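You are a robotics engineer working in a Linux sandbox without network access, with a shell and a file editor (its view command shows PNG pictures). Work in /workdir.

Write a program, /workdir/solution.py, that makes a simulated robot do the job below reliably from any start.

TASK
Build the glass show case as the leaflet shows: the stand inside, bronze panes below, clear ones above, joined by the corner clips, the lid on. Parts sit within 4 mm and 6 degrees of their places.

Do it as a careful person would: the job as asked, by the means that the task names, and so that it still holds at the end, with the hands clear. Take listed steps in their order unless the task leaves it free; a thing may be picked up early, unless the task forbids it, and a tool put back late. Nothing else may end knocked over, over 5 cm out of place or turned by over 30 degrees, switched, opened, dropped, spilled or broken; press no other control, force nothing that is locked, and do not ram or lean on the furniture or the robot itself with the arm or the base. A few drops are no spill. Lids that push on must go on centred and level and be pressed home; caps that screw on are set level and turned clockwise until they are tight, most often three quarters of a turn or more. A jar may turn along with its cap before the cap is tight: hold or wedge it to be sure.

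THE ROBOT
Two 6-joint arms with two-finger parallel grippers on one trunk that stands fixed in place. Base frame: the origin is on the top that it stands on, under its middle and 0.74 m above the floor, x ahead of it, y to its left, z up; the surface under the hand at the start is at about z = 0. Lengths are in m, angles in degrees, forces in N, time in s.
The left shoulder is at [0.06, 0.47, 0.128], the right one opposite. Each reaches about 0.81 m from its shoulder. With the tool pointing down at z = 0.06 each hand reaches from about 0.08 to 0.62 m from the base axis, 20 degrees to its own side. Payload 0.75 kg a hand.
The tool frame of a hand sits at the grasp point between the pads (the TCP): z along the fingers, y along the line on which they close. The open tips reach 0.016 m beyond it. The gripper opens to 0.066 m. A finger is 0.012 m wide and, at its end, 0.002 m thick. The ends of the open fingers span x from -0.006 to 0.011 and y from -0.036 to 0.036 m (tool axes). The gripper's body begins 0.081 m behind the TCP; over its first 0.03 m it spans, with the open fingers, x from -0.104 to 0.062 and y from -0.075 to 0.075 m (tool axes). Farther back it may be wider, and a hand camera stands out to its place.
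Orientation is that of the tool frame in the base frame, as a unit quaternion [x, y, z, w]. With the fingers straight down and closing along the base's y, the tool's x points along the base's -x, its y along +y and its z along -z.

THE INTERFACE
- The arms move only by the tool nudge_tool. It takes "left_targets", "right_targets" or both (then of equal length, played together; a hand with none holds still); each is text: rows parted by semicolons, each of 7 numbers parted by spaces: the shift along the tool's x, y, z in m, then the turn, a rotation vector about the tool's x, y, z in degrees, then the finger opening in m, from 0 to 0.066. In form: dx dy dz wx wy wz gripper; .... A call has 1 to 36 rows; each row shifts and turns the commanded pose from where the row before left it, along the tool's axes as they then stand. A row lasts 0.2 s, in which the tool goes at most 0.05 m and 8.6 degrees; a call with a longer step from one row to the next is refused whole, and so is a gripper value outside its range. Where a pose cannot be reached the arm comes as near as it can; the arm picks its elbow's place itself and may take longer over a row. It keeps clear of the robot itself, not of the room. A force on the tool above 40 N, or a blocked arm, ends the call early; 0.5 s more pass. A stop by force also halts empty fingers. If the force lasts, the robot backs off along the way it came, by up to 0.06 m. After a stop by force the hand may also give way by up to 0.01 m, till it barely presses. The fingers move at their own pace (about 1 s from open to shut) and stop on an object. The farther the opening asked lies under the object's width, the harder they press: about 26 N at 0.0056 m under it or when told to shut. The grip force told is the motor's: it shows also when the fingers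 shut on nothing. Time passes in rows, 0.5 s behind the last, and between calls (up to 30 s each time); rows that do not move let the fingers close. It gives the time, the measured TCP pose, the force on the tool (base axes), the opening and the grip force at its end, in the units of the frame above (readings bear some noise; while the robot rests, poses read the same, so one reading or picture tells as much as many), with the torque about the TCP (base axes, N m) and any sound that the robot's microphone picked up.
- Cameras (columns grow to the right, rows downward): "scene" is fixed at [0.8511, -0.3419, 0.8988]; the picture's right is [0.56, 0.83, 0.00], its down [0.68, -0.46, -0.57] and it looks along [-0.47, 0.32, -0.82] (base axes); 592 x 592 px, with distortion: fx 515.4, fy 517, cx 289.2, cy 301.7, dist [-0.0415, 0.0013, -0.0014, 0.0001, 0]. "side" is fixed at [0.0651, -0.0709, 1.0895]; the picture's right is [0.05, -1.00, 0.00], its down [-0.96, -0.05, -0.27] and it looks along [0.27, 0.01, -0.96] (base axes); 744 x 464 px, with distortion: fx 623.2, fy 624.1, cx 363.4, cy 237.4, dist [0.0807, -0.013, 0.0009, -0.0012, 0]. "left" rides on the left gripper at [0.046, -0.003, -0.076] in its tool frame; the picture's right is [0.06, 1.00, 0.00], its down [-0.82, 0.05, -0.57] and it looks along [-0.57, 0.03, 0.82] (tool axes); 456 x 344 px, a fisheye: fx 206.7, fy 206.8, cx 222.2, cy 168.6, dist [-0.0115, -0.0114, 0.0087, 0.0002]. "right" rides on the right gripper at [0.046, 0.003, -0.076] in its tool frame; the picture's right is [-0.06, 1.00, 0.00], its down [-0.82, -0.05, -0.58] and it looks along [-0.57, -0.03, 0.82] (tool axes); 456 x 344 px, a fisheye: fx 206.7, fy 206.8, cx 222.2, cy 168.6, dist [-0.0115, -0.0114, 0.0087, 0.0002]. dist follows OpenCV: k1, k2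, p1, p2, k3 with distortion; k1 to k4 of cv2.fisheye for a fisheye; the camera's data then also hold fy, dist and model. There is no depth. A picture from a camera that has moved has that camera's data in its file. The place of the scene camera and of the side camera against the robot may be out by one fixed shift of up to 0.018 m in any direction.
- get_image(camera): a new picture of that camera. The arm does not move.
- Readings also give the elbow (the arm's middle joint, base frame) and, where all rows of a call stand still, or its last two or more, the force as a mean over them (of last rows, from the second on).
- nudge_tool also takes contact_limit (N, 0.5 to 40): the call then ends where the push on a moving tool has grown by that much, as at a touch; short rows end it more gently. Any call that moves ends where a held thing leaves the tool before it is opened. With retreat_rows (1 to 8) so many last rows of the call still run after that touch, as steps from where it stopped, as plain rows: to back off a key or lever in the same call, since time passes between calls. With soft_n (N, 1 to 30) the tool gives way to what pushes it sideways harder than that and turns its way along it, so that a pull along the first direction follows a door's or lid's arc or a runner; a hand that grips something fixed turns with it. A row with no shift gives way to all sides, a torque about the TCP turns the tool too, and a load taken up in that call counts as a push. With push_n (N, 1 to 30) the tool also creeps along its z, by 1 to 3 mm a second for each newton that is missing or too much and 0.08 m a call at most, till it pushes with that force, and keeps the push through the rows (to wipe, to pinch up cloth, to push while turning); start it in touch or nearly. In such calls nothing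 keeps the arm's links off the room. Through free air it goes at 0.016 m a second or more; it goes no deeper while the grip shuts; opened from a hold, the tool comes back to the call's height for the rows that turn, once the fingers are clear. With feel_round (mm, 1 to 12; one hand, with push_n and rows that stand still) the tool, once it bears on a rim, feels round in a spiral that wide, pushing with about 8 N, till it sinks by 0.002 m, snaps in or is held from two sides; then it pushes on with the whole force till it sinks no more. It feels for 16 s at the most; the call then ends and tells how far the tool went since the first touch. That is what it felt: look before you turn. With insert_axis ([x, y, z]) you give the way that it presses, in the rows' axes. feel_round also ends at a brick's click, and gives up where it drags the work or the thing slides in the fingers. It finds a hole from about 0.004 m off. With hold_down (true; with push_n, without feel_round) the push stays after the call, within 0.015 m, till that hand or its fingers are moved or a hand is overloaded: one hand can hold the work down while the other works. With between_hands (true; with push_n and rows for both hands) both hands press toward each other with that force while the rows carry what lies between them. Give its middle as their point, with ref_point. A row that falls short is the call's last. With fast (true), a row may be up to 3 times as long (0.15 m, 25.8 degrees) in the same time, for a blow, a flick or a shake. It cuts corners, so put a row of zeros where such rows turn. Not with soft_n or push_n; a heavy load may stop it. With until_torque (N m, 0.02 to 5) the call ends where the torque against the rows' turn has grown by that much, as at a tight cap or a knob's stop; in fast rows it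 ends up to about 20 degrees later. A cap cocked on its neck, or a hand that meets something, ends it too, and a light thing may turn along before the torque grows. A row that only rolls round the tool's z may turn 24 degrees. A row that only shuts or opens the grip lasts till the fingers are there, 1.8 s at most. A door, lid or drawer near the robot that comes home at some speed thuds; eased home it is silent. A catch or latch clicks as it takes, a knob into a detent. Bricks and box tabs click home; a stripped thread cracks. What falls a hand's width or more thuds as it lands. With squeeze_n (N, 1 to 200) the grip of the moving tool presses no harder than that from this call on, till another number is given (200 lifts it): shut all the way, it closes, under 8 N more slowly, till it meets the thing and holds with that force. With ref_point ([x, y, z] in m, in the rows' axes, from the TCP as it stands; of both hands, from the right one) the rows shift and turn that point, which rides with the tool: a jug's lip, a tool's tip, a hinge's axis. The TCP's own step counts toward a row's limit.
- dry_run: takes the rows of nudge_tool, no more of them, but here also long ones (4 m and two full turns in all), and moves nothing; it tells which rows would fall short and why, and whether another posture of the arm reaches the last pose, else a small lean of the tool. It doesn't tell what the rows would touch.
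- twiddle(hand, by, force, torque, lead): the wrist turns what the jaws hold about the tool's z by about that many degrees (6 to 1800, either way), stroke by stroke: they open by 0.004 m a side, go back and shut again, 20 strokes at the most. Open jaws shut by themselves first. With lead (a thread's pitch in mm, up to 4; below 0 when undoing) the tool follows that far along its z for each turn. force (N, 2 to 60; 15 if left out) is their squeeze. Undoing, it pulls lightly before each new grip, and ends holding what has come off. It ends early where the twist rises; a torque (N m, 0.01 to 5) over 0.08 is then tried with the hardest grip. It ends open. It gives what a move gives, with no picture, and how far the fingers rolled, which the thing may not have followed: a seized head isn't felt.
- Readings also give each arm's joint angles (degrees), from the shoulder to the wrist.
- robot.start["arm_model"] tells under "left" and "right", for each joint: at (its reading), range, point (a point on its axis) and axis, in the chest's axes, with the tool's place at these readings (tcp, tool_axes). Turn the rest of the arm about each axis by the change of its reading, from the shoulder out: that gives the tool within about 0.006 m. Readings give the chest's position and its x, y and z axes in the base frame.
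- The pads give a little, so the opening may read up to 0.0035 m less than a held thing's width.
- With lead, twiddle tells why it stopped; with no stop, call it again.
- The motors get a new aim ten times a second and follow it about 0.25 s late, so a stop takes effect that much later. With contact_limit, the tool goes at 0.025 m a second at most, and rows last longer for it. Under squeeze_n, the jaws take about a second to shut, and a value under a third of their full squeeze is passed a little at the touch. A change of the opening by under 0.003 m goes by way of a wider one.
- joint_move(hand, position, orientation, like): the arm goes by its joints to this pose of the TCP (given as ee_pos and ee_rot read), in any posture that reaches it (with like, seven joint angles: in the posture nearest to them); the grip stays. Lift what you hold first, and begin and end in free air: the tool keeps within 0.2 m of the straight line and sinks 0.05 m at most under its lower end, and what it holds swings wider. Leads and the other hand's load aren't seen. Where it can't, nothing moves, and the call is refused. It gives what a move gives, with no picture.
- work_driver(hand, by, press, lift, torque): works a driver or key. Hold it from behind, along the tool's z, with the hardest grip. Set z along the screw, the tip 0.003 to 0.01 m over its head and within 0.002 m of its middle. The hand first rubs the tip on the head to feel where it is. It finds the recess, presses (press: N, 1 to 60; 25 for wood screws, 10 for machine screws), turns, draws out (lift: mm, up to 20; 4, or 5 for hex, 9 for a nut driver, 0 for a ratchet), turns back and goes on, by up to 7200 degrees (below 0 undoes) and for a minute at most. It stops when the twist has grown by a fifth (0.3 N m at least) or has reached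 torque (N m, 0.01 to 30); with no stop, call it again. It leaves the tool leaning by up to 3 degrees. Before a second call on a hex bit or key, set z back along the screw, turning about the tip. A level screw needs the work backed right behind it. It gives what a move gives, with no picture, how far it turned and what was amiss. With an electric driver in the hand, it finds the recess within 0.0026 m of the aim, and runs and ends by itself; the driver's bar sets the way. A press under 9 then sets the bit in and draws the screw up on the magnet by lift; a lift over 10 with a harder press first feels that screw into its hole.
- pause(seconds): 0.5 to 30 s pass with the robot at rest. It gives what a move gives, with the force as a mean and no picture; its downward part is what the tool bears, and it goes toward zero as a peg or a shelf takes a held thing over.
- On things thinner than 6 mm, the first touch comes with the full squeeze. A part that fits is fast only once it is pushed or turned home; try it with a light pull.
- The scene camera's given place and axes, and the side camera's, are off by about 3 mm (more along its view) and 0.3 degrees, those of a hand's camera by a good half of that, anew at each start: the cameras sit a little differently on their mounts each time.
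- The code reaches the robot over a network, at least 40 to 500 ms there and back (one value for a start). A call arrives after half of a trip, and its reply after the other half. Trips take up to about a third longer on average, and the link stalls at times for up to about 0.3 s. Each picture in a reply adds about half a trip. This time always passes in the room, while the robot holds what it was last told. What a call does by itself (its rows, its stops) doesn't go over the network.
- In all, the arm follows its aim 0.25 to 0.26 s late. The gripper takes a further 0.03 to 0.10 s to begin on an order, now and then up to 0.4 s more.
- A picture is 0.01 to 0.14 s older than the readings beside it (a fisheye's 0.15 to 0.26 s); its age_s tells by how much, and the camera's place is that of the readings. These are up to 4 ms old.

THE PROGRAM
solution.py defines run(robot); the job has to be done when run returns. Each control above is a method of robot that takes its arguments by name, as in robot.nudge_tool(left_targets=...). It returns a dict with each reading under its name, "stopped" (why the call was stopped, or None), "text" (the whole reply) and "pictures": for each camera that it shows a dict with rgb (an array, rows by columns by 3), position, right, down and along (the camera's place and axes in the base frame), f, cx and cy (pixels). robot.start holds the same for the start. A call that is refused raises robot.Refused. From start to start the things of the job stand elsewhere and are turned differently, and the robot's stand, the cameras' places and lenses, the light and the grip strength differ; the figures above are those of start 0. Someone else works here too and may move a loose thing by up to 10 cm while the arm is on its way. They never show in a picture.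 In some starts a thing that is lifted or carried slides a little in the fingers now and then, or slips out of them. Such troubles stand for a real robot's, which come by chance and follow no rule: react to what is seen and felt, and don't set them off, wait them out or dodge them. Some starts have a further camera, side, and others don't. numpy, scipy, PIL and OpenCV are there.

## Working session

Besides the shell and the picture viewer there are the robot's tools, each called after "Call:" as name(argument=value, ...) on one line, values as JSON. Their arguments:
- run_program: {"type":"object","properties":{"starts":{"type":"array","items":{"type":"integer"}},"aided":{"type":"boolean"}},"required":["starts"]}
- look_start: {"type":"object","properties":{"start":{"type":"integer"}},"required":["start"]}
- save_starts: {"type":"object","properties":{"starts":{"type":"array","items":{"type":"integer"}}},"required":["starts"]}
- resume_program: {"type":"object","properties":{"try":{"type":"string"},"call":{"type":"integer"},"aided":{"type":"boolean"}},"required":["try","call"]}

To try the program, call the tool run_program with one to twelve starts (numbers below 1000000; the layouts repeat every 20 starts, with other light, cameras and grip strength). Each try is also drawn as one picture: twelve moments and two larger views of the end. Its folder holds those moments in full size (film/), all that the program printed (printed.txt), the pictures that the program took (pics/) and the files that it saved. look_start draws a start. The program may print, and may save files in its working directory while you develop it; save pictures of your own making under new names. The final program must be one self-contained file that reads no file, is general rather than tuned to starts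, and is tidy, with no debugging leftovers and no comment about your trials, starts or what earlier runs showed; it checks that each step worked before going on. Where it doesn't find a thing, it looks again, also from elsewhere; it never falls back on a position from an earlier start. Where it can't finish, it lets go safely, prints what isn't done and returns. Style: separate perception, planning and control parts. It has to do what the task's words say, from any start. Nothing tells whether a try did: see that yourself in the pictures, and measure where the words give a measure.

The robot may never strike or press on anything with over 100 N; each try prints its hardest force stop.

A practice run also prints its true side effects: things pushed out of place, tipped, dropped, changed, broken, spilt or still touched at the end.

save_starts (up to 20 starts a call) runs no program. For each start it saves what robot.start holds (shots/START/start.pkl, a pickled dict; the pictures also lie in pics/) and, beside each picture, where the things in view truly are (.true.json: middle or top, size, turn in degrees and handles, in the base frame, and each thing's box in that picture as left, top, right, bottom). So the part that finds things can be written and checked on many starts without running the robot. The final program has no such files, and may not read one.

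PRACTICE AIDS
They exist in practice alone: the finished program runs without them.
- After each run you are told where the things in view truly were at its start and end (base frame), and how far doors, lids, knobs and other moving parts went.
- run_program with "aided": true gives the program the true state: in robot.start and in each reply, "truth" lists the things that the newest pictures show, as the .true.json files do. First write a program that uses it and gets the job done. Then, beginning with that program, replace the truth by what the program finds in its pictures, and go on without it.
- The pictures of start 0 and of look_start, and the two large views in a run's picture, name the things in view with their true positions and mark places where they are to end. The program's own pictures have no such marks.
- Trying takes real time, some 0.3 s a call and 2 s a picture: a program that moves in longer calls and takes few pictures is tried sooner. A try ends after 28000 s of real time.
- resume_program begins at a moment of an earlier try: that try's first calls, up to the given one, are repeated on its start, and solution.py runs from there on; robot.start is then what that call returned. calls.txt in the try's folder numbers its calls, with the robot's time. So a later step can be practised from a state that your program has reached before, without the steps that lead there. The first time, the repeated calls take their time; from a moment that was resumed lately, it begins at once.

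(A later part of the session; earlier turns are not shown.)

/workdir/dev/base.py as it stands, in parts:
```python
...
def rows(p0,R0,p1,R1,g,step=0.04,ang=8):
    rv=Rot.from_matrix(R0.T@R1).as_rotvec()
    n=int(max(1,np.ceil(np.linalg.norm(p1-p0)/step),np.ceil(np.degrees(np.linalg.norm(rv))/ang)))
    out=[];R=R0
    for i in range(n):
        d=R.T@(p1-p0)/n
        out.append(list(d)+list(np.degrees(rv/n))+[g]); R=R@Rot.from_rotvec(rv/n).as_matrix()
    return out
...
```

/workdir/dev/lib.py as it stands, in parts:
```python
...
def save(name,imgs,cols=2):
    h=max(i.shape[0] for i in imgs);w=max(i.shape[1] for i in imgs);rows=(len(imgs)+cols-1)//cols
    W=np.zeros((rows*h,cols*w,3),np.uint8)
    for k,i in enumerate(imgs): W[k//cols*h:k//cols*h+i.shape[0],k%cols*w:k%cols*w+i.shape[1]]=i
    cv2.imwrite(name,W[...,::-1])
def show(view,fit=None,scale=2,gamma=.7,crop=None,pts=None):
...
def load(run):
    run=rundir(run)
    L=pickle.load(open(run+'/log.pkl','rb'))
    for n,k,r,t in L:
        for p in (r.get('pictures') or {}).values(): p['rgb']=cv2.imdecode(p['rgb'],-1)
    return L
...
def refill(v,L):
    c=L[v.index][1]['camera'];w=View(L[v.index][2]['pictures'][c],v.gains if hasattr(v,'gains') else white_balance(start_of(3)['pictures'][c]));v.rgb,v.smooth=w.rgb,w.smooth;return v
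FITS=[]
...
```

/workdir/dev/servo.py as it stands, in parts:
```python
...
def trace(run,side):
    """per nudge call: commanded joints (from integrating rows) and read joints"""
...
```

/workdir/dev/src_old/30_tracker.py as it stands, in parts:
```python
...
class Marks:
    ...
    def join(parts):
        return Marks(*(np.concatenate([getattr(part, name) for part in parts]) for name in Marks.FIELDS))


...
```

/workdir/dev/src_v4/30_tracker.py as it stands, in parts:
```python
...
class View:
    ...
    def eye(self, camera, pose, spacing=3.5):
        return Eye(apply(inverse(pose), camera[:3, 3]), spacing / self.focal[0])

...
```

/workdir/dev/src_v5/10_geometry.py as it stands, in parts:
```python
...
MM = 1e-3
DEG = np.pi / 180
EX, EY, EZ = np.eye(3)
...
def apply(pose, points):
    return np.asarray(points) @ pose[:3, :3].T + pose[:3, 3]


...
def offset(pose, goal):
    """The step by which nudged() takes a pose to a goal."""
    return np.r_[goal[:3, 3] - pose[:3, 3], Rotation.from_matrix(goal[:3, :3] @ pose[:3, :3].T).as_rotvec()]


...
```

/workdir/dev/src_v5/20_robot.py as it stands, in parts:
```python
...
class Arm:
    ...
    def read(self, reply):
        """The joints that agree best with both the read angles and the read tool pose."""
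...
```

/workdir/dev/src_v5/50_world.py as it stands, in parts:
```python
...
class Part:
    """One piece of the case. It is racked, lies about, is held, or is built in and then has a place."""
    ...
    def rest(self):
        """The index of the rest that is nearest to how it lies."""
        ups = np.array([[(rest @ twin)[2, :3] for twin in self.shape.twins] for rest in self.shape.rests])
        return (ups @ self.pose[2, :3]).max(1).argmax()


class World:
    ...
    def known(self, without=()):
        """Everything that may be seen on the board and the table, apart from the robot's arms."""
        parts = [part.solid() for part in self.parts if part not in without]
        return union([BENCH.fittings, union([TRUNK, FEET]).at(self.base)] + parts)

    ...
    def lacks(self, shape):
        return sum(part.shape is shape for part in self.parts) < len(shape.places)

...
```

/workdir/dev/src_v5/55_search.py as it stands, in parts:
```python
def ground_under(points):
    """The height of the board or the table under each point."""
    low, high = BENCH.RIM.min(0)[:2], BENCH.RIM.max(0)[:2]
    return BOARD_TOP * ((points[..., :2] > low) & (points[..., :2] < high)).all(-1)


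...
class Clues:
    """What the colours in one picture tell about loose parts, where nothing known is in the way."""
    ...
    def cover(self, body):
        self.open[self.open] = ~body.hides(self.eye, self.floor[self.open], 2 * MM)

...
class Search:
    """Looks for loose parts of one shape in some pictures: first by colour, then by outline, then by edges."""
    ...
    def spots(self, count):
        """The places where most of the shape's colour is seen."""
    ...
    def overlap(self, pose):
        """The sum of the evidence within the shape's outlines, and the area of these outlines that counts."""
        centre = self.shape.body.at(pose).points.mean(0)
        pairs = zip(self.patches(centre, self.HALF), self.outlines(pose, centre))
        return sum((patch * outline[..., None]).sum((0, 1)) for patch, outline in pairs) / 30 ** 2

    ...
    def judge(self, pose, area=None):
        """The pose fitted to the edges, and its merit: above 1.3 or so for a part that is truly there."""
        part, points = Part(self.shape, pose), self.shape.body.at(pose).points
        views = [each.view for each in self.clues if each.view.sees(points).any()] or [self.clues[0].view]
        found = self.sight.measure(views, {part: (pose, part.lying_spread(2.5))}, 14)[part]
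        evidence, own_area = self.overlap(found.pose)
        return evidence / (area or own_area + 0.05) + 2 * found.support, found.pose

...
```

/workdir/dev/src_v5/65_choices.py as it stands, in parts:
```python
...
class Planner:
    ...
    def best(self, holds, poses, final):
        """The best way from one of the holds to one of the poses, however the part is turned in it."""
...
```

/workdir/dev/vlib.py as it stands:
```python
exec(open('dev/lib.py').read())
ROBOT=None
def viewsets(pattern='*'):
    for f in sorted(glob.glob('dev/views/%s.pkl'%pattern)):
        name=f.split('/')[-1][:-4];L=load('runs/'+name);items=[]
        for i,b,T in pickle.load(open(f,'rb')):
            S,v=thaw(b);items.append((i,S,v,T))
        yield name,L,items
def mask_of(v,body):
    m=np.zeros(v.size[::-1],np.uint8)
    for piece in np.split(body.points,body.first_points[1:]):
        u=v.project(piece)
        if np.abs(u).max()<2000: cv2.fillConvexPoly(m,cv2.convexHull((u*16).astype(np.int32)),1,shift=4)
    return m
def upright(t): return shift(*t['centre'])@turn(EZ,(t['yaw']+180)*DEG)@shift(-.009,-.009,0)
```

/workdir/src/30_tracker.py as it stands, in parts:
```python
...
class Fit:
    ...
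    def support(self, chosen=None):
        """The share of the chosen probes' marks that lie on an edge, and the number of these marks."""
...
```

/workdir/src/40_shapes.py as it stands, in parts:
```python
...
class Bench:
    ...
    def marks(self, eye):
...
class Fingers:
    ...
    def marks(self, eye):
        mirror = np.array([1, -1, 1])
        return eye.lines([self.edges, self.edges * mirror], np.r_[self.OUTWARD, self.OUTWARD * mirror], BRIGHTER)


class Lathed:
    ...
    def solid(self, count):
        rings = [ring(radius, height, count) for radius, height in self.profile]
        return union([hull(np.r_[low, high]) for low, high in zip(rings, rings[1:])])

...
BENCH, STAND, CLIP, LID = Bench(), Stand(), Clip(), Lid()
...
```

View /workdir/v/a.png

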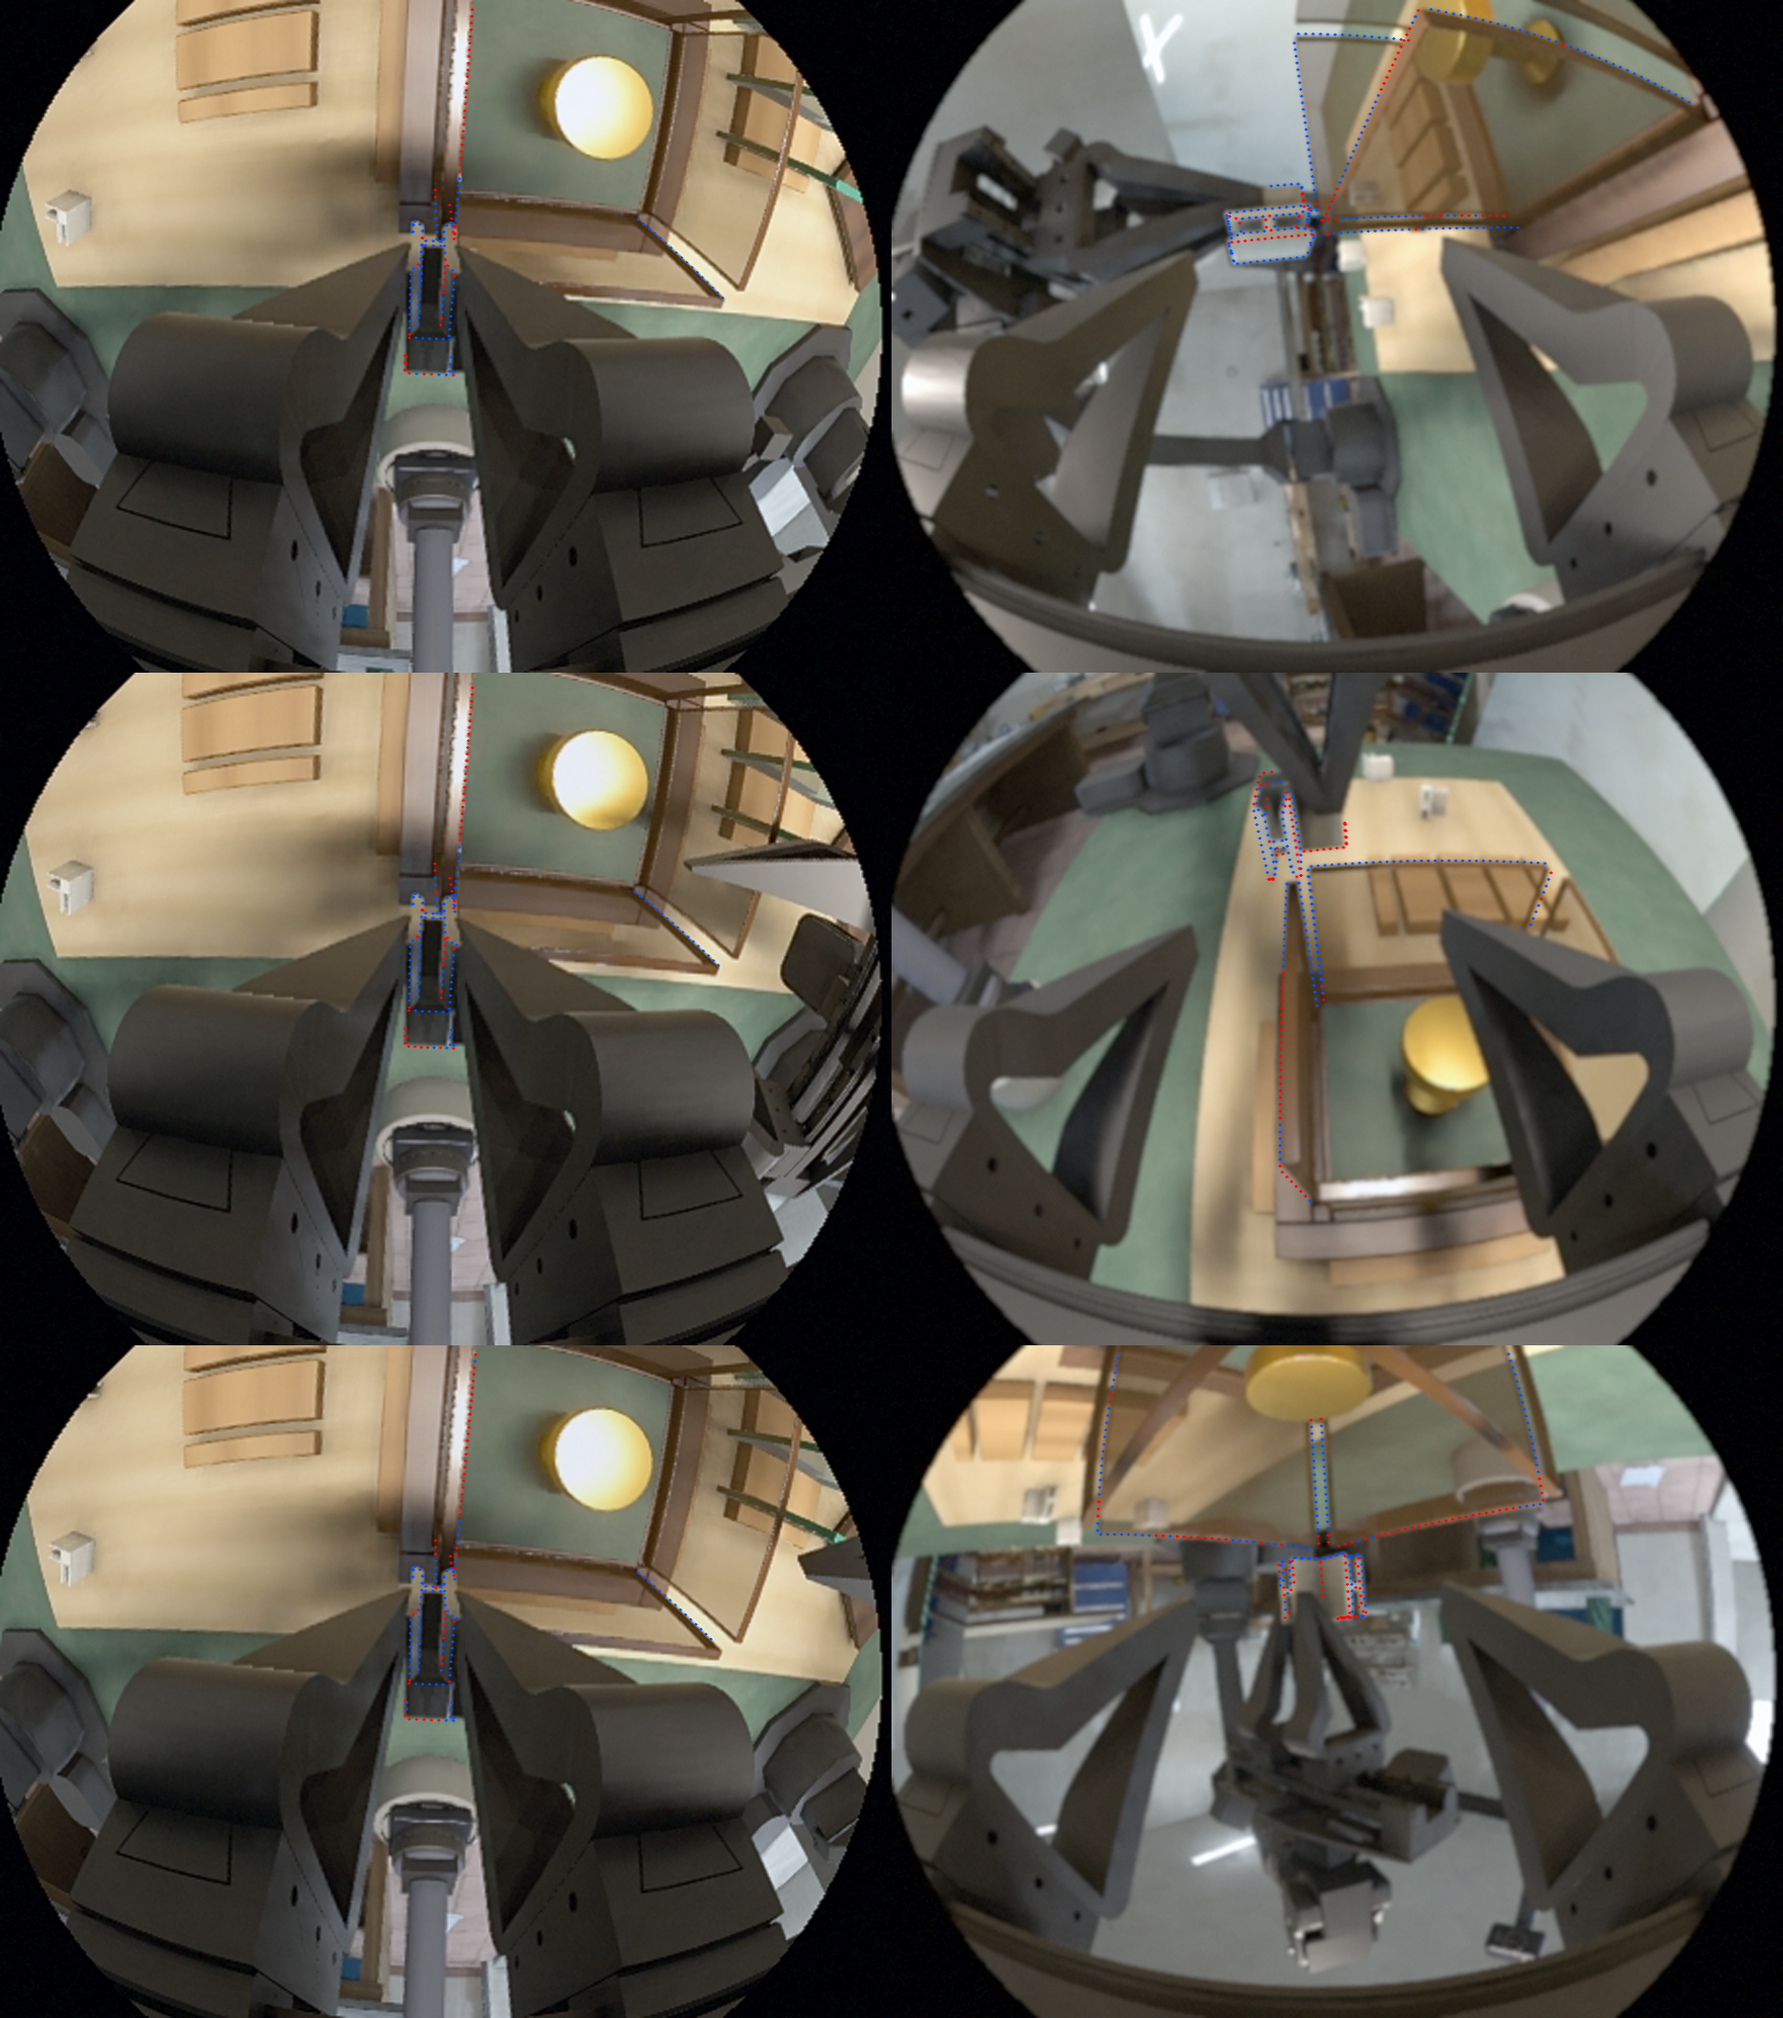

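```bash
cd /workdir; for s in 300 301 303 306 310; do echo == $s; sed -n '/FETCH lid/,$p' runs/018_start$s/trace.txt | grep -v "moved\|judged\|hold\|insert\|true_up\|let_go" | cut -c1-175 | grep -v "meas " | sed -n 1,22p; done
```

```text
== 300
442 FETCH lid right from 58.9 -406.6 15.0 rest 0 lean 30 t 2491
448 DELIVER right to 0.0 0.0 240.0 final cost 0.4 lean 30
452   watcher at -1.0 195.3 50.0
453   unlocated right
454   survey keys -0.3 1.3 11.7 | -1.4 0.2 11.2 | -0.3 -0.8 12.0 | 0.8 0.3 12.4 rot -0.6 0.1 1.0 seat -0.2 1.5 0.0 0.0 -0.0 -0.5 w 25.1
458    lined 0.0 -0.4 0.2 | -0.0 -0.5 0.4 rot 0.6 -0.5 0.1
459   unlocated right
460   survey keys -0.7 -1.1 13.8 | -0.1 -0.4 13.7 | -0.7 0.2 13.9 | -1.3 -0.4 14.1 rot -0.2 0.0 -0.6 seat -0.5 0.2 0.1 0.1 0.0 -0.7 w 25.1
462    lined 0.3 -0.0 0.5 | 0.4 0.0 0.8 rot 0.8 -0.5 -0.1
463    stroked, above aim by 0.0 at -0.4 0.6 241.1
465   unlocated right
466   survey keys 0.1 -2.3 0.2 | -0.5 -2.9 0.5 | 0.1 -3.6 -0.2 | 0.8 -2.9 -0.6 rot 0.5 -0.2 0.6 seat 0.0 3.4 -0.0 -0.0 0.0 -0.3 w 25.1
466   ENTERED
470   unlocated right
470 CHECKED lid 1.0 0.6 -0.7 -0.0 -0.2 -0.4
470 finish
470 recover
== 301
465 FETCH lid right from 51.1 -373.2 15.4 rest 0 lean 15 t 2580
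472 DELIVER right to 0.0 0.0 240.0 final cost 0.1 lean 15
475   watcher at -133.7 138.2 48.2
476   unlocated right
477   survey keys -0.5 -2.5 17.1 | 0.1 -1.9 15.9 | -0.5 -1.3 16.5 | -1.1 -1.9 17.7 rot -0.8 -0.3 -0.6 seat -0.3 1.3 -0.1 -0.0 0.0 0.4 w 25.1
478    lined 0.1 -0.3 0.4 | 0.4 -0.0 1.4 rot 1.6 -0.5 -0.3
479    stroked, above aim by 0.5 at 0.8 2.1 241.4
479   FAILED
481   unlocated right
482   survey keys -0.0 -0.7 15.0 | 0.3 -0.4 16.0 | -0.0 0.0 14.3 | -0.4 -0.3 13.3 rot 1.2 -0.3 -0.3 seat -0.3 1.1 -0.1 -0.0 -0.0 0.5 w 25.1
486    lined -0.1 -0.0 -0.1 | 0.0 0.1 -0.2 rot -0.2 0.1 -0.1
487    stroked, above aim by 1.8 at 1.4 2.9 242.7
489   unlocated right
490   survey keys 0.4 0.8 -1.0 | 0.3 0.7 -1.1 | 0.4 0.6 -1.2 | 0.5 0.7 -1.1 rot 0.0 -0.1 0.1 seat -0.2 0.7 -0.0 0.0 -0.0 0.1 w 25.1
490   ENTERED
494 CHECKED lid 0.1 1.4 -1.2 0.0 -0.2 0.2
494 finish
494 recover
== 303
389 FETCH lid right from 32.7 -346.1 15.2 rest 0 lean 15 t 2082
395 DELIVER right to 0.0 0.0 240.0 final cost 0.1 lean 15
398   watcher at -142.2 137.1 54.6
399   unlocated right
400   survey keys -0.3 -1.7 15.2 | 0.2 -1.2 14.2 | -0.3 -0.7 14.5 | -0.8 -1.1 15.6 rot -0.7 -0.3 -0.5 seat -0.7 1.1 -0.2 -0.1 -0.0 0.2 w 25.1
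402    lined 0.4 -0.2 0.3 | 0.6 0.1 1.3 rot 1.3 -0.5 -0.2
403    stroked, above aim by 1.5 at -0.6 1.7 242.3
403   FAILED
405   unlocated right
406   survey keys 1.7 1.1 12.7 | 1.9 1.3 13.1 | 1.8 1.5 9.7 | 1.6 1.3 9.4 rot 1.7 -1.4 -0.1 seat -1.0 0.5 -0.1 0.0 -0.0 -0.1 w 24.9
409    lined 0.3 -0.3 0.3 | 0.5 -0.0 1.1 rot 1.2 -0.5 -0.2
410   unlocated right
411   survey keys -0.9 -1.8 14.7 | -0.6 -1.4 14.2 | -0.9 -1.1 14.8 | -1.2 -1.4 15.3 rot -0.5 0.0 -0.3 seat -0.9 0.6 -0.2 -0.0 -0.1 0.0 w 24.9
411    lined 0.0 0.2 0.3 | -0.3 -0.1 1.1 rot 1.2 -0.4 0.3
412    stroked, above aim by 0.1 at -0.2 2.5 240.9
414   unlocated right
415   survey keys -1.1 0.3 -0.2 | -1.6 -0.2 -0.2 | -1.1 -0.7 -0.4 | -0.6 -0.2 -0.5 rot 0.1 -0.1 0.5 seat -0.7 0.2 -0.0 0.0 -0.0 0.1 w 24.9
415   ENTERED
417   unlocated right
418   survey keys 1.4 1.2 -0.3 | 1.4 1.2 -0.4 | 1.4 1.2 -0.5 | 1.4 1.2 -0.4 rot -0.0 -0.1 -0.0 seat -0.6 0.6 -0.0 0.0 -0.0 -0.1 w 24.9
420   unlocated right
421   survey keys 0.3 -0.6 -0.2 | -0.1 -0.9 -0.3 | 0.3 -1.3 -0.5 | 0.6 -0.9 -0.4 rot 0.0 -0.1 0.3 seat -1.0 -0.4 -0.1 0.0 -0.0 -0.1 w 24.9
== 306
542 FETCH lid right from 29.8 -415.2 14.6 rest 0 lean 30 t 2777
544   unlocated right
550   unlocated right
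550 DELIVER right to 0.0 0.0 240.0 final cost 0.4 lean 30
554   watcher at -2.4 191.0 50.5
555   unlocated right
556   survey keys -5.1 2.7 23.9 | -6.2 1.6 23.1 | -5.0 0.4 23.5 | -3.9 1.6 24.4 rot -0.6 -0.2 1.1 seat -0.2 1.6 0.1 0.2 -0.0 -0.5 w 25.1
560    lined -0.2 0.2 0.9 | -0.1 0.1 -0.6 rot 0.9 -0.6 0.1
561   unlocated right
562   survey keys -1.2 0.4 15.4 | -1.3 0.4 15.5 | -1.2 0.4 15.5 | -1.2 0.4 15.3 rot 0.1 0.0 0.0 seat -0.3 1.5 0.1 0.2 -0.0 -0.5 w 25.1
562    lined -0.4 -0.2 0.5 | -0.4 -0.2 -0.8 rot 0.7 -0.5 -0.0
563    stroked, above aim by 3.2 at 0.7 3.1 244.3
563   FAILED
565   unlocated right
566   survey keys -1.9 -0.2 15.0 | -1.5 0.2 16.7 | -1.9 0.5 16.8 | -2.3 0.2 15.1 rot 0.7 0.9 -0.3 seat -0.4 1.3 0.1 0.1 0.0 -0.4 w 25.1
568    lined 0.0 0.0 1.5 | 0.1 -0.1 -1.3 rot 1.6 -1.0 0.1
569    stroked, above aim by 0.8 at 0.1 2.3 241.9
569   FAILED
572   watcher at -172.6 73.0 49.8
573   unlocated right
574   survey keys 0.3 -1.5 17.3 | 0.9 -0.9 15.9 | 0.3 -0.3 15.6 | -0.3 -0.9 16.9 rot -0.5 -0.8 -0.6 seat -1.0 0.3 -0.1 0.0 -0.1 -0.1 w 25.1
575    lined -0.1 0.3 0.7 | -0.2 0.4 0.0 rot 0.6 0.1 -0.1
== 310
484 FETCH lid right from 54.2 -376.6 16.2 rest 0 lean 15 t 2437
492 DELIVER right to 0.0 0.0 240.0 final cost 0.1 lean 15
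495   watcher at -135.3 142.8 47.9
496   unlocated right
497   survey keys 0.5 -1.3 16.8 | 0.2 -1.6 16.0 | 0.5 -1.9 16.7 | 0.8 -1.6 17.5 rot -0.7 -0.1 0.3 seat 0.1 0.3 0.0 -0.0 -0.0 -0.2 w 24.9
498    lined 0.0 -0.2 0.4 | -0.0 -0.3 1.5 rot 1.7 -0.6 0.1
499    stroked, above aim by 0.7 at 0.8 2.3 241.7
499   FAILED
501   unlocated right
502   survey keys -0.5 0.5 15.0 | -0.4 0.6 15.8 | -0.5 0.8 15.0 | -0.7 0.6 14.1 rot 0.8 -0.0 -0.1 seat -0.1 0.5 -0.0 -0.0 -0.0 -0.1 w 24.9
504    lined -0.4 -0.1 0.1 | -0.2 0.1 0.4 rot 0.5 -0.2 -0.2
505    stroked, above aim by 0.6 at 0.8 2.3 241.5
507   unlocated right
508   survey keys 0.3 -0.4 -0.7 | 0.8 0.0 -0.7 | 0.3 0.5 -0.8 | -0.2 0.0 -0.9 rot 0.1 -0.1 -0.5 seat -0.4 1.5 -0.0 -0.0 -0.0 -0.0 w 24.9
508   ENTERED
512 CHECKED lid -0.3 1.8 -1.0 0.0 -0.1 -0.4
512 finish
512 recover
```

```bash
cd /workdir; cat > dev/fails.py <<'EOF'
import sys,glob,re
for d in sorted(glob.glob('runs/'+sys.argv[1])):
    ls=open(d+'/trace.txt').read().split('\n');cur=''
    for k,l in enumerate(ls):
        if 'FETCH' in l: cur=l.split('FETCH')[1].split('from')[0]
        if 'DELIVER' in l: dl=l.split('DELIVER')[1]
        if 'FAILED' in l and sys.argv[2] in cur:
            print('==',d[-3:],cur,dl)
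            j=max(i for i in range(k) if 'lined' in ls[i])
            sv=[x for x in ls[:j] if 'survey' in x][-1]
            for x in [sv]+ls[j:k]+[x for x in ls[k:] if 'survey' in x][:1]:
                if 'meas' not in x and 'hold' not in x and 'unloc' not in x: print('  ',x[:140])
EOF
python3 dev/fails.py '018*' bronze | head -80
```

```text
== 302  bronze pane left   left to -0.0 -61.0 27.3 final cost 1.0 lean 30
   118   survey keys -1.4 1.4 29.1 | -1.6 1.7 22.9 rot 0.8 3.2 0.1 seat 0.0 0.0 0.0 0.0 0.0 0.0 w 4.5
   121    lined 0.4 -0.5 0.3 | 0.4 -0.0 0.1 rot -0.3 -0.1 -0.3
   122    stroked, above aim by 4.8 at 2.7 -62.3 46.6
   123    moved l 7 off 2.0 -0.9 8.5 -1.0 -0.7 0.1 contact
   126   survey keys 3.0 0.5 19.4 | 2.6 0.9 28.6 rot 0.2 -4.8 0.2 seat 0.0 0.0 0.0 0.0 0.0 0.0 w 4.1
== 302  bronze pane left   left to 61.0 -0.0 27.3 final cost 0.1 lean 15
   182   survey keys -3.7 -2.0 31.9 | -4.0 -1.6 23.4 rot -0.4 4.5 0.2 seat 0.0 0.0 0.0 0.0 0.0 0.0 w 4.6
   184    lined 0.3 0.1 0.1 | 0.0 0.1 -0.2 rot -0.1 -0.3 0.2
   185    stroked, above aim by 3.2 at 61.2 -2.3 45.0
   186    moved l 7 off -0.8 -0.1 3.7 -0.5 -0.2 0.2 contact
   189   survey keys 1.9 0.9 28.7 | 1.7 0.0 34.1 rot 0.0 -2.8 -0.5 seat 0.0 0.0 0.0 0.0 0.0 0.0 w 4.6
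== 303  bronze pane right   right to -0.0 -61.0 27.3 final cost 1.1 lean 30
   59   survey keys -2.5 -2.4 29.0 | -2.8 -2.5 21.8 rot -0.6 3.8 -0.0 seat 0.0 0.0 0.0 0.0 0.0 0.0 w 4.4
   60    lined 0.1 0.3 -0.1 | 0.1 0.7 0.2 rot 0.7 -0.1 0.2
   61    stroked, above aim by 5.3 at -1.8 -59.8 47.1
   62    moved r 7 off -0.1 2.6 7.4 1.0 -0.7 0.5 contact
   65   survey keys 2.0 -0.7 23.6 | 1.8 -1.0 30.1 rot -0.1 -3.4 -0.1 seat 0.0 0.0 0.0 0.0 0.0 0.0 w 4.4
== 306  bronze pane left   left to 0.0 61.0 27.3 final cost 0.1 lean 0
   127   survey keys -2.7 -0.3 28.9 | -3.0 -1.4 21.4 rot 0.3 3.9 -0.6 seat 0.0 0.0 0.0 0.0 0.0 0.0 w 4.5
   128    lined 0.1 0.2 -0.1 | 0.1 0.0 0.0 rot -0.9 -0.1 -0.0
   129    stroked, above aim by 0.8 at -3.9 61.0 42.6
   130    moved l 7 off -2.0 -1.1 -0.6 0.3 0.0 -0.2 contact
   131    moved l 4 off -1.0 -0.4 5.5 -0.5 -0.2 0.1 contact
   133   survey keys 0.2 -1.3 0.3 | 0.1 -1.6 2.7 rot -0.4 -1.3 -0.2 seat 0.0 0.0 0.0 0.0 0.0 0.0 w 4.5
   136   survey keys 2.0 1.1 21.4 | 1.8 1.3 28.2 rot 0.2 -3.6 0.1 seat 0.0 0.0 0.0 0.0 0.0 0.0 w 4.5
== 306  bronze pane left   left to 0.0 61.0 27.3 final cost 0.1 lean 0
   136   survey keys 2.0 1.1 21.4 | 1.8 1.3 28.2 rot 0.2 -3.6 0.1 seat 0.0 0.0 0.0 0.0 0.0 0.0 w 4.5
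   140    lined 0.5 -0.5 -0.1 | 0.5 -0.8 0.1 rot -0.7 -0.2 -0.2
   141    stroked, above aim by 4.7 at 5.2 59.3 46.5
   142    moved l 8 off -2.4 -2.9 8.5 -0.8 -0.7 -0.2 contact
   146   survey keys -1.7 0.6 26.0 | -2.1 1.7 17.7 rot 0.3 4.3 0.6 seat 0.0 0.0 0.0 0.0 0.0 0.0 w 4.5
== 308  bronze pane right   right to -0.0 -61.0 27.3 final cost 1.1 lean 30
   60   survey keys -0.3 -2.3 27.5 | -0.3 -1.7 25.6 rot -1.4 1.0 0.3 seat 0.0 0.0 0.0 0.0 0.0 0.0 w 4.4
   64    lined -0.8 0.8 -0.1 | -0.8 0.4 -0.2 rot 0.5 0.0 -0.2
   65    stroked, above aim by 6.3 at -1.9 -60.5 48.1
   66    moved r 7 off 2.6 0.9 12.0 1.2 -0.9 0.1 contact
   69   survey keys 8.4 1.7 19.0 | 7.9 1.6 29.1 rot 0.0 -5.3 -0.1 seat 0.0 0.0 0.0 0.0 0.0 0.0 w 4.4
== 308  bronze pane left   left to 0.0 61.0 27.3 final cost 0.1 lean 0
   96   survey keys -0.2 2.5 29.1 | -0.3 1.9 23.4 rot 0.6 3.0 -0.3 seat 0.0 0.0 0.0 0.0 0.0 0.0 w 4.3
   98    lined -0.4 -0.7 0.1 | -0.4 -0.3 -0.0 rot -0.4 0.1 0.3
   99    stroked, above aim by 2.6 at -2.7 61.9 44.4
   100    moved l 6 off 0.3 -0.2 -2.1 0.0 0.1 -0.0 contact
   101    moved l 3 off 0.7 0.3 2.2 -0.3 -0.2 0.1 contact
   103   survey keys 0.0 -0.8 2.1 | 0.0 -1.1 1.2 rot -0.3 0.5 -0.1 seat 0.0 0.0 0.0 0.0 0.0 0.0 w 4.3
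   106   survey keys 0.5 1.3 23.1 | 0.4 1.6 28.3 rot 0.4 -2.7 0.2 seat 0.0 0.0 0.0 0.0 0.0 0.0 w 4.3
== 308  bronze pane left   left to 0.0 61.0 27.3 final cost 0.1 lean 0
   106   survey keys 0.5 1.3 23.1 | 0.4 1.6 28.3 rot 0.4 -2.7 0.2 seat 0.0 0.0 0.0 0.0 0.0 0.0 w 4.3
   108    lined -0.3 0.5 -0.1 | -0.3 0.6 0.1 rot -0.7 -0.1 -0.0
   109    stroked, above aim by 7.0 at 3.5 59.6 48.8
   110    moved l 8 off 1.4 -0.3 9.3 -1.3 -0.5 -0.1 contact
   115   survey keys -2.3 1.4 30.8 | -2.7 1.3 22.4 rot -0.2 4.4 -0.0 seat 0.0 0.0 0.0 0.0 0.0 0.0 w 4.3
== 308  bronze pane left   left to -61.0 0.0 27.3 final cost 0.1 lean 15
   203   survey keys -1.4 0.2 27.8 | -1.6 -0.1 21.0 rot 0.3 3.6 -0.2 seat 0.0 0.0 0.0 0.0 0.0 0.0 w 4.3
   207    lined 2.2 -0.1 0.0 | 2.1 -0.1 -0.1 rot -0.1 -0.6 0.1
   208    stroked, above aim by 5.3 at -62.5 -3.5 47.1
   209    moved l 7 off -1.0 -1.2 7.8 -1.3 0.5 -0.1 contact
   212   survey keys 5.8 1.3 22.7 | 5.4 1.5 32.3 rot 0.7 -5.0 0.2 seat 0.0 0.0 0.0 0.0 0.0 0.0 w 4.3
== 308  bronze pane left   left to -61.0 0.0 27.3 final cost 0.1 lean 15
   212   survey keys 5.8 1.3 22.7 | 5.4 1.5 32.3 rot 0.7 -5.0 0.2 seat 0.0 0.0 0.0 0.0 0.0 0.0 w 4.3
   215    lined 0.6 -0.0 0.4 | 0.8 0.1 -1.0 rot -0.7 -1.6 -0.2
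   216    stroked, above aim by 5.4 at -62.5 2.3 47.2
   217    moved l 7 off 0.4 0.6 8.6 -0.9 0.8 0.2 contact
   221   survey keys 1.6 1.1 30.5 | 1.3 1.3 23.7 rot 0.6 3.6 0.0 seat 0.0 0.0 0.0 0.0 0.0 0.0 w 4.3
== 308  bronze pane left   left to -61.0 0.0 27.3 final cost 0.1 lean 15
   235   survey keys -1.7 2.5 29.3 | -1.9 1.7 22.6 rot 0.5 3.5 -0.4 seat 0.0 0.0 0.0 0.0 0.0 0.0 w 4.3
   238    lined -0.0 0.3 0.3 | -0.1 0.2 -0.9 rot -0.7 -1.0 0.1
   239    stroked, above aim by 4.2 at -63.3 -5.2 46.0
   240    moved l 8 off 0.4 -2.5 8.4 -1.5 0.2 0.0 contact
   243   survey keys 4.7 -1.0 18.3 | 4.1 -1.5 29.1 rot 0.4 -5.7 -0.2 seat 0.0 0.0 0.0 0.0 0.0 0.0 w 4.3
== 309  bronze pane left   left to -61.0 0.0 27.3 final cost 0.1 lean 15
   141   survey keys -0.5 1.9 28.9 | -0.6 1.9 23.6 rot 1.6 2.8 -0.0 seat 0.0 0.0 0.0 0.0 0.0 0.0 w 4.2
   143    lined -0.3 -0.5 1.3 | -0.0 -0.6 -1.4 rot -1.4 -1.5 -0.0
   144    stroked, above aim by 6.9 at -60.9 -4.3 48.7
   145    moved l 8 off -0.3 -3.7 10.7 -1.5 -0.2 0.0 contact
   148   survey keys 3.9 -1.9 20.4 | 3.6 -2.0 29.0 rot -1.2 -4.5 -0.1 seat 0.0 0.0 0.0 0.0 0.0 0.0 w 4.2
== 310  bronze pane left   left to 0.0 61.0 27.3 final cost 0.1 lean 0
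   100   survey keys -2.3 -2.3 28.4 | -2.5 -1.9 21.9 rot -1.2 3.4 0.2 seat 0.0 0.0 0.0 0.0 0.0 0.0 w 4.3
   103    lined 0.3 0.5 0.1 | 0.3 0.3 -0.2 rot -1.4 -0.2 0.0
   104    stroked, above aim by 5.4 at 3.3 59.4 47.2
```

```bash
cd /workdir; cat > dev/feat2.py <<'EOF'
# usage: feat2.py pattern out : candidate features for all loose shapes; explore, search and confirm views
exec(open('dev/vlib.py').read())
if os.environ.get('X'): exec(os.environ['X'])
NAMES={'clip':'corner clip','stand':'display stand','lid':'case lid'}
def label(shape,pose,t):
    if t is None: return False,9
    c=apply(pose,(shape.solid.points.max(0)+shape.solid.points.min(0))/2);e=np.linalg.norm(t['centre']-c)
    tilt=np.degrees(np.arccos(abs(pose[2,2])))
    if e>.0065 or abs(tilt-min(t['tilt'],180-t['tilt']))>12: return False,e
    if t['tilt']==0 and shape is CLIP:
        P=upright(t);return min(np.linalg.norm(offset(pose@tw,P)[3:]) for tw in CLIP.twins)<14*DEG,e
    return True,e
R=[]
for name,L,items in viewsets(sys.argv[1]):
    tr=open('runs/%s/trace.txt'%name).read().split('\n');by={i:(S,v,T) for i,S,v,T in items}
    groups=[('ex',[i for i in by if i<=22][1:],None)]
    for l in tr:
        if l.endswith(' search'):
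            k=int(l.split()[0]);g=[i for i in by if k<i<=k+9][:3]
            if len(g)==3 and sum(x[0]=='se' for x in groups)<3: groups.append(('se',g,None))
        if 'FETCH' in l and 'pane' not in l:
            k=int(l.split()[0]);g=[i for i in by if k<i<=k+5][:1]
            if g: groups.append(('co',g,(l.split()[2],np.array(l.split()[5:8],float)*MM)))
    for kind,g,what in groups:
        S=by[g[-1]][0];V=[refill(by[i][1],L) for i in g];T={(t['name'],*t['centre'].round(2)):t for i in g for t in by[i][2] if t['centre'][2]<.055}.values()
        allp=list(S.world.parts)
        if what: S.world.parts=[p for p in allp if np.linalg.norm(p.pose[:3,3]-what[1])>.004]
        else: S.world.parts=[p for p in allp if p.racked or p.place is not None]
        C=[Clues(v,S.world.known()) for v in V]
        for shape in (LID,STAND,CLIP):
            if (what and what[0]!=shape.name) or not S.world.lacks(shape): continue
            s=Search(S,C,shape);spots=[what[1]*(1,1,0)+(ground_under(what[1])+.016)*EZ] if what else s.spots(8 if shape is CLIP else 3);best=None
            for spot in spots:
                t=min((t for t in T if t['name']==NAMES[shape.name]),key=lambda t:np.linalg.norm(t['centre'][:2]-spot[:2]),default=None)
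                d=9 if t is None else np.linalg.norm(t['centre'][:2]-spot[:2])
                poses=s.poses(spot);ev,area=s.overlap(poses[0]);rows=[]
                if not ev>.15*area+.1 and d>.02: continue
                for pose in poses+([p.pose for p in allp if p not in S.world.parts] if what else []):
                    m,p=s.judge(pose,area);sup,cnt=FITS[-1].support();e2,a2=s.overlap(p);ok,e=label(shape,p,t)
                    rows.append(dict(ok=ok,e=e,rest=Part(shape,p).rest(),pose=p,ev=e2,area=a2,sup=sup,cnt=cnt,score=FITS[-1].score))
                    if ok and (best is None or sup>best[0]): best=sup,p
                R.append(dict(name=name[-3:],kind=kind,shape=shape.name,g=g[0],d=d,spot=spot,area=area,ev=ev,rows=rows,t=t))
            if best and shape is not CLIP:
                p=Part(shape,best[1]);S.world.parts.append(p);[c.cover(p.solid()) for c in C]
pickle.dump(R,open(sys.argv[2],'wb'))
EOF
time (python3 dev/feat2.py '018_start30[0-4]' /tmp/f1.pkl > /tmp/f1.txt 2>&1 &  python3 dev/feat2.py '018_start3[01][5689]' /tmp/f2.pkl > /tmp/f2.txt 2>&1; python3 dev/feat2.py '018_start31[02]' /tmp/f3.pkl > /tmp/f3.txt 2>&1; wait); cat /tmp/f?.txt
cat > dev/featfit2.py <<'EOF'
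exec(open('dev/vlib.py').read())
from scipy.optimize import minimize
R=[r for f in sys.argv[1:] for r in pickle.load(open(f,'rb'))]
def mer(c,r): return c['sup']+.15*c['ev']/r['area']
for shape in ('clip','stand','lid'):
  for kinds in (('ex','se'),('co',)):
    Q=[r for r in R if r['shape']==shape and r['kind'] in kinds];pos=[r for r in Q if any(c['ok'] for c in r['rows'])];neg=[r for r in Q if r['d']>.035]
    print('##',shape,kinds,len(Q),len(pos),len(neg),'no cand',[(r['name'],r['g'],'%.2f'%max(mer(c,r) for c in r['rows'])) for r in Q if r['d']<.02 and not any(c['ok'] for c in r['rows'])])
    tm=sorted((max(mer(c,r) for c in r['rows'] if c['ok']),max([mer(c,r) for c in r['rows'] if not c['ok']]+[0]),r['name'],r['g'],r['area']) for r in pos)
    print(' lowest true',' '.join('%.2f/%.2f(%s:%d a%.1f)'%t for t in tm[:8]),'median %.2f'%tm[len(tm)//2][0])
    print(' closest',' '.join('%.2f/%.2f(%s:%d a%.1f)'%t for t in sorted(tm,key=lambda t:t[0]-t[1])[:6]))
    print(' highest false',' '.join('%.2f(%s:%d a%.1f n%d)'%t for t in sorted(((max(mer(c,r) for c in r['rows']),r['name'],r['g'],r['area'],max(r['rows'],key=lambda c:mer(c,r))['cnt']) for r in neg),reverse=True)[:10]))
EOF
python3 dev/featfit2.py /tmp/f?.pkl
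```

```text
Still running in the background as job /tmp/bash_jobs.1000/16e8697323b6 (pid 6629).
```

```bash
cat /tmp/bash_jobs.1000/16e8697323b6/stdout /tmp/bash_jobs.1000/16e8697323b6/stderr
```

```text
## clip ('ex', 'se') 186 94 83 no cand [('304', 24, '0.49'), ('305', 24, '0.64'), ('306', 24, '0.45'), ('308', 432, '0.32'), ('319', 35, '0.52')]
 lowest true 0.49/0.34(308:167 a2.9) 0.49/0.48(301:238 a4.7) 0.49/0.35(304:238 a1.7) 0.50/0.49(319:24 a0.3) 0.50/0.35(304:238 a1.7) 0.54/0.53(301:7 a9.0) 0.54/0.34(304:192 a3.7) 0.55/0.34(308:4 a7.9) median 0.71
 closest 0.79/0.88(319:24 a2.1) 0.69/0.72(306:24 a2.5) 0.50/0.49(319:24 a0.3) 0.54/0.53(301:7 a9.0) 0.49/0.48(301:238 a4.7) 0.70/0.67(306:332 a2.2)
 highest false 0.73(319:24 a2.1 n38) 0.60(319:24 a0.5 n9) 0.56(308:167 a2.5 n20) 0.56(308:167 a2.7 n17) 0.55(300:62 a2.1 n7) 0.55(301:255 a1.6 n19) 0.54(300:62 a1.6 n16) 0.53(319:302 a0.7 n15) 0.51(319:4 a8.7 n234) 0.51(303:4 a0.6 n14)
## clip ('co',) 78 76 1 no cand [('304', 320, '0.40')]
 lowest true -0.21/0.07(308:507 a0.2) -0.15/0.11(308:557 a0.3) -0.02/0.11(308:547 a0.3) 0.01/0.12(308:537 a0.4) 0.05/0.15(308:527 a0.4) 0.14/0.22(308:487 a0.7) 0.22/0.21(308:517 a1.5) 0.24/0.22(308:497 a1.7) median 0.68
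 closest -0.21/0.07(308:507 a0.2) -0.15/0.11(308:557 a0.3) -0.02/0.11(308:547 a0.3) 0.59/0.72(301:245 a1.0) 0.01/0.12(308:537 a0.4) 0.05/0.15(308:527 a0.4)
 highest false 0.12(308:438 a0.6 n88)
## stand ('ex', 'se') 33 28 8 no cand []
 lowest true 0.52/0.18(300:52 a1.6) 0.52/0.20(300:52 a1.6) 0.53/0.29(301:7 a2.0) 0.54/0.29(301:7 a2.0) 0.57/0.31(306:7 a1.9) 0.57/0.31(306:7 a1.9) 0.58/0.60(306:24 a0.3) 0.58/0.30(306:45 a1.3) median 0.62
 closest 0.58/0.60(306:24 a0.3) 0.53/0.29(301:7 a2.0) 0.54/0.29(301:7 a2.0) 0.57/0.31(306:7 a1.9) 0.57/0.31(306:7 a1.9) 0.58/0.30(306:45 a1.3)
 highest false 0.79(304:7 a2.4 n318) 0.79(304:7 a2.4 n315) 0.69(310:7 a2.3 n248) 0.59(306:24 a0.3 n16) 0.50(304:24 a0.4 n16) 0.48(319:24 a1.0 n30) 0.48(319:24 a0.9 n31) 0.40(306:24 a0.5 n21)
## stand ('co',) 17 16 0 no cand [('319', 30, '0.19')]
 lowest true 0.45/0.22(300:49 a0.5) 0.52/0.16(301:24 a0.4) 0.58/0.09(306:42 a0.4) 0.62/0.22(300:24 a0.5) 0.63/0.17(306:51 a0.6) 0.68/0.25(319:41 a0.6) 0.70/0.11(300:38 a0.9) 0.71/0.10(300:58 a0.9) median 0.71
 closest 0.45/0.22(300:49 a0.5) 0.83/0.53(303:24 a0.7) 0.52/0.16(301:24 a0.4) 0.71/0.32(312:24 a0.6) 0.62/0.22(300:24 a0.5) 0.68/0.25(319:41 a0.6)
 highest false 
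## lid ('ex', 'se') 15 12 3 no cand [('304', 24, '0.15'), ('319', 24, '0.38')]
 lowest true 0.63/0.00(303:4 a3.9) 0.64/0.00(305:4 a4.3) 0.65/0.00(310:7 a3.3) 0.66/0.00(309:7 a2.1) 0.69/0.00(306:7 a2.0) 0.69/0.00(308:4 a3.8) 0.69/0.00(300:4 a3.4) 0.72/0.00(319:4 a3.2) median 0.69
 closest 0.63/0.00(303:4 a3.9) 0.64/0.00(305:4 a4.3) 0.65/0.00(310:7 a3.3) 0.66/0.00(309:7 a2.1) 0.69/0.00(306:7 a2.0) 0.69/0.00(308:4 a3.8)
 highest false 0.74(304:7 a2.3 n473) 0.65(310:7 a3.3 n565) 0.28(306:24 a0.5 n43)
## lid ('co',) 9 9 0 no cand []
 lowest true 0.66/0.27(300:444 a0.7) 0.73/0.51(309:455 a0.7) 0.78/0.41(306:544 a0.7) 0.79/0.39(312:434 a0.7) 0.81/0.53(302:436 a0.7) 0.86/0.00(310:486 a0.7) 0.88/0.00(301:467 a0.7) 0.89/0.52(319:539 a0.7) median 0.81
 closest 0.73/0.51(309:455 a0.7) 0.81/0.53(302:436 a0.7) 0.78/0.41(306:544 a0.7) 0.89/0.52(319:539 a0.7) 0.66/0.27(300:444 a0.7) 0.79/0.39(312:434 a0.7)
 highest false 

real	10m50.670s
user	16m47.944s
sys	0m23.591s
```

```bash
cd /workdir; cat > /tmp/v.py <<'EOF'
exec(open('dev/vlib.py').read())
R=[r for f in ('/tmp/f1.pkl','/tmp/f2.pkl','/tmp/f3.pkl') for r in pickle.load(open(f,'rb'))]
def mer(c,r): return c['sup']*c['cnt']/(c['cnt']+15)+.15*c['ev']/r['area']
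Q=sorted((r for r in R if r['shape']=='clip' and r['kind']=='co' and any(c['ok'] for c in r['rows'])),key=lambda r:max(mer(c,r) for c in r['rows'] if c['ok']))
print([(r['name'],r['g'],'%.2f/%.2f'%(max(mer(c,r) for c in r['rows'] if c['ok']),max([mer(c,r) for c in r['rows'] if not c['ok']]+[0]))) for r in Q[:30]])
ims=[]
for n,g in (('308',507),('308',497),('301',245),('304',320)):
    r=[r for r in R if r['name']==n and r['g']==g and r['kind']=='co'][0]
    (name,L,items),=viewsets('*'+n);i,S,v,T=[it for it in items if it[0]==g][0];refill(v,L)
    print(n,g,r['t']['centre'],r['t']['tilt'],[(c['ok'],c['rest'],round(c['e']/MM),round(c['sup'],2),int(c['cnt']),round(c['ev']/r['area'],2)) for c in r['rows']])
    c=max(r['rows'],key=lambda c:mer(c,r)+c['ok']);m=CLIP.marks(v.eye(v.pose,c['pose']))
    ims.append(show(v,None,2,pts=apply(c['pose'],m.points)))
save('v/a.png',ims,2)
EOF
python3 /tmp/v.py
```

```text
[('308', 507, '-0.24/0.05'), ('308', 557, '-0.18/0.08'), ('308', 547, '-0.05/0.09'), ('308', 537, '-0.01/0.10'), ('308', 527, '0.02/0.13'), ('308', 487, '0.11/0.21'), ('308', 517, '0.20/0.19'), ('308', 497, '0.21/0.20'), ('308', 567, '0.23/0.22'), ('308', 477, '0.28/0.25'), ('308', 385, '0.37/0.32'), ('301', 175, '0.37/0.44'), ('302', 234, '0.47/0.44'), ('310', 235, '0.51/0.18'), ('301', 154, '0.52/0.39'), ('305', 171, '0.52/0.40'), ('305', 441, '0.52/0.53'), ('310', 262, '0.53/0.56'), ('301', 245, '0.54/0.60'), ('308', 460, '0.56/0.46'), ('312', 226, '0.56/0.45'), ('308', 307, '0.56/0.59'), ('310', 294, '0.57/0.22'), ('308', 371, '0.57/0.51'), ('312', 181, '0.57/0.34'), ('308', 275, '0.58/0.57'), ('301', 213, '0.58/0.59'), ('301', 181, '0.59/0.51'), ('309', 300, '0.59/0.63'), ('304', 186, '0.59/0.64')]
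308 507 [-0.09  0.16  0.03] 90 [(False, np.int64(0), 25, np.float64(0.2), 132, np.float32(-0.89)), (False, np.int64(0), 31, np.float64(0.15), 149, np.float32(-0.91)), (False, np.int64(0), 30, np.float64(0.24), 109, np.float32(-1.49)), (False, np.int64(2), 30, np.float64(0.18), 124, np.float32(-1.75)), (False, np.int64(1), 33, np.float64(0.15), 141, np.float32(-1.41)), (False, np.int64(1), 19, np.float64(0.2), 151, np.float32(-1.19)), (True, np.int64(1), 2, np.float64(0.3), 158, np.float32(-3.41))]
308 497 [-0.09  0.16  0.03] 90 [(False, np.int64(2), 23, np.float64(0.12), 130, np.float32(0.25)), (False, np.int64(2), 19, np.float64(0.14), 126, np.float32(0.16)), (False, np.int64(2), 22, np.float64(0.12), 145, np.float32(0.3)), (False, np.int64(0), 21, np.float64(0.15), 158, np.float32(0.17)), (False, np.int64(0), 17, np.float64(0.18), 160, np.float32(0.18)), (False, np.int64(0), 22, np.float64(0.19), 131, np.float32(0.17)), (True, np.int64(1), 2, np.float64(0.29), 149, np.float32(-0.36))]
301 245 [0.09 0.45 0.01] 90 [(True, np.int64(1), 4, np.float64(0.47), 128, np.float32(0.79)), (True, np.int64(1), 6, np.float64(0.31), 110, np.float32(0.79)), (False, np.int64(1), 7, np.float64(0.45), 133, np.float32(0.8)), (True, np.int64(1), 5, np.float64(0.47), 93, np.float32(0.79)), (False, np.int64(2), 8, np.float64(0.42), 72, np.float32(0.76)), (False, np.int64(2), 7, np.float64(0.61), 62, np.float32(0.71)), (True, np.int64(1), 6, np.float64(0.33), 112, np.float32(0.79))]
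304 320 [-0.03  0.3   0.03] 0 [(False, np.int64(0), 10, np.float64(0.28), 124, np.float32(0.72)), (False, np.int64(0), 13, np.float64(0.27), 141, np.float32(0.74)), (False, np.int64(1), 12, np.float64(0.28), 186, np.float32(0.65)), (False, np.int64(2), 15, np.float64(0.16), 148, np.float32(0.67)), (False, np.int64(0), 15, np.float64(0.28), 141, np.float32(0.69)), (False, np.int64(0), 15, np.float64(0.3), 114, np.float32(0.68)), (False, np.int64(1), 3, np.float64(0.19), 154, np.float32(0.21))]
```

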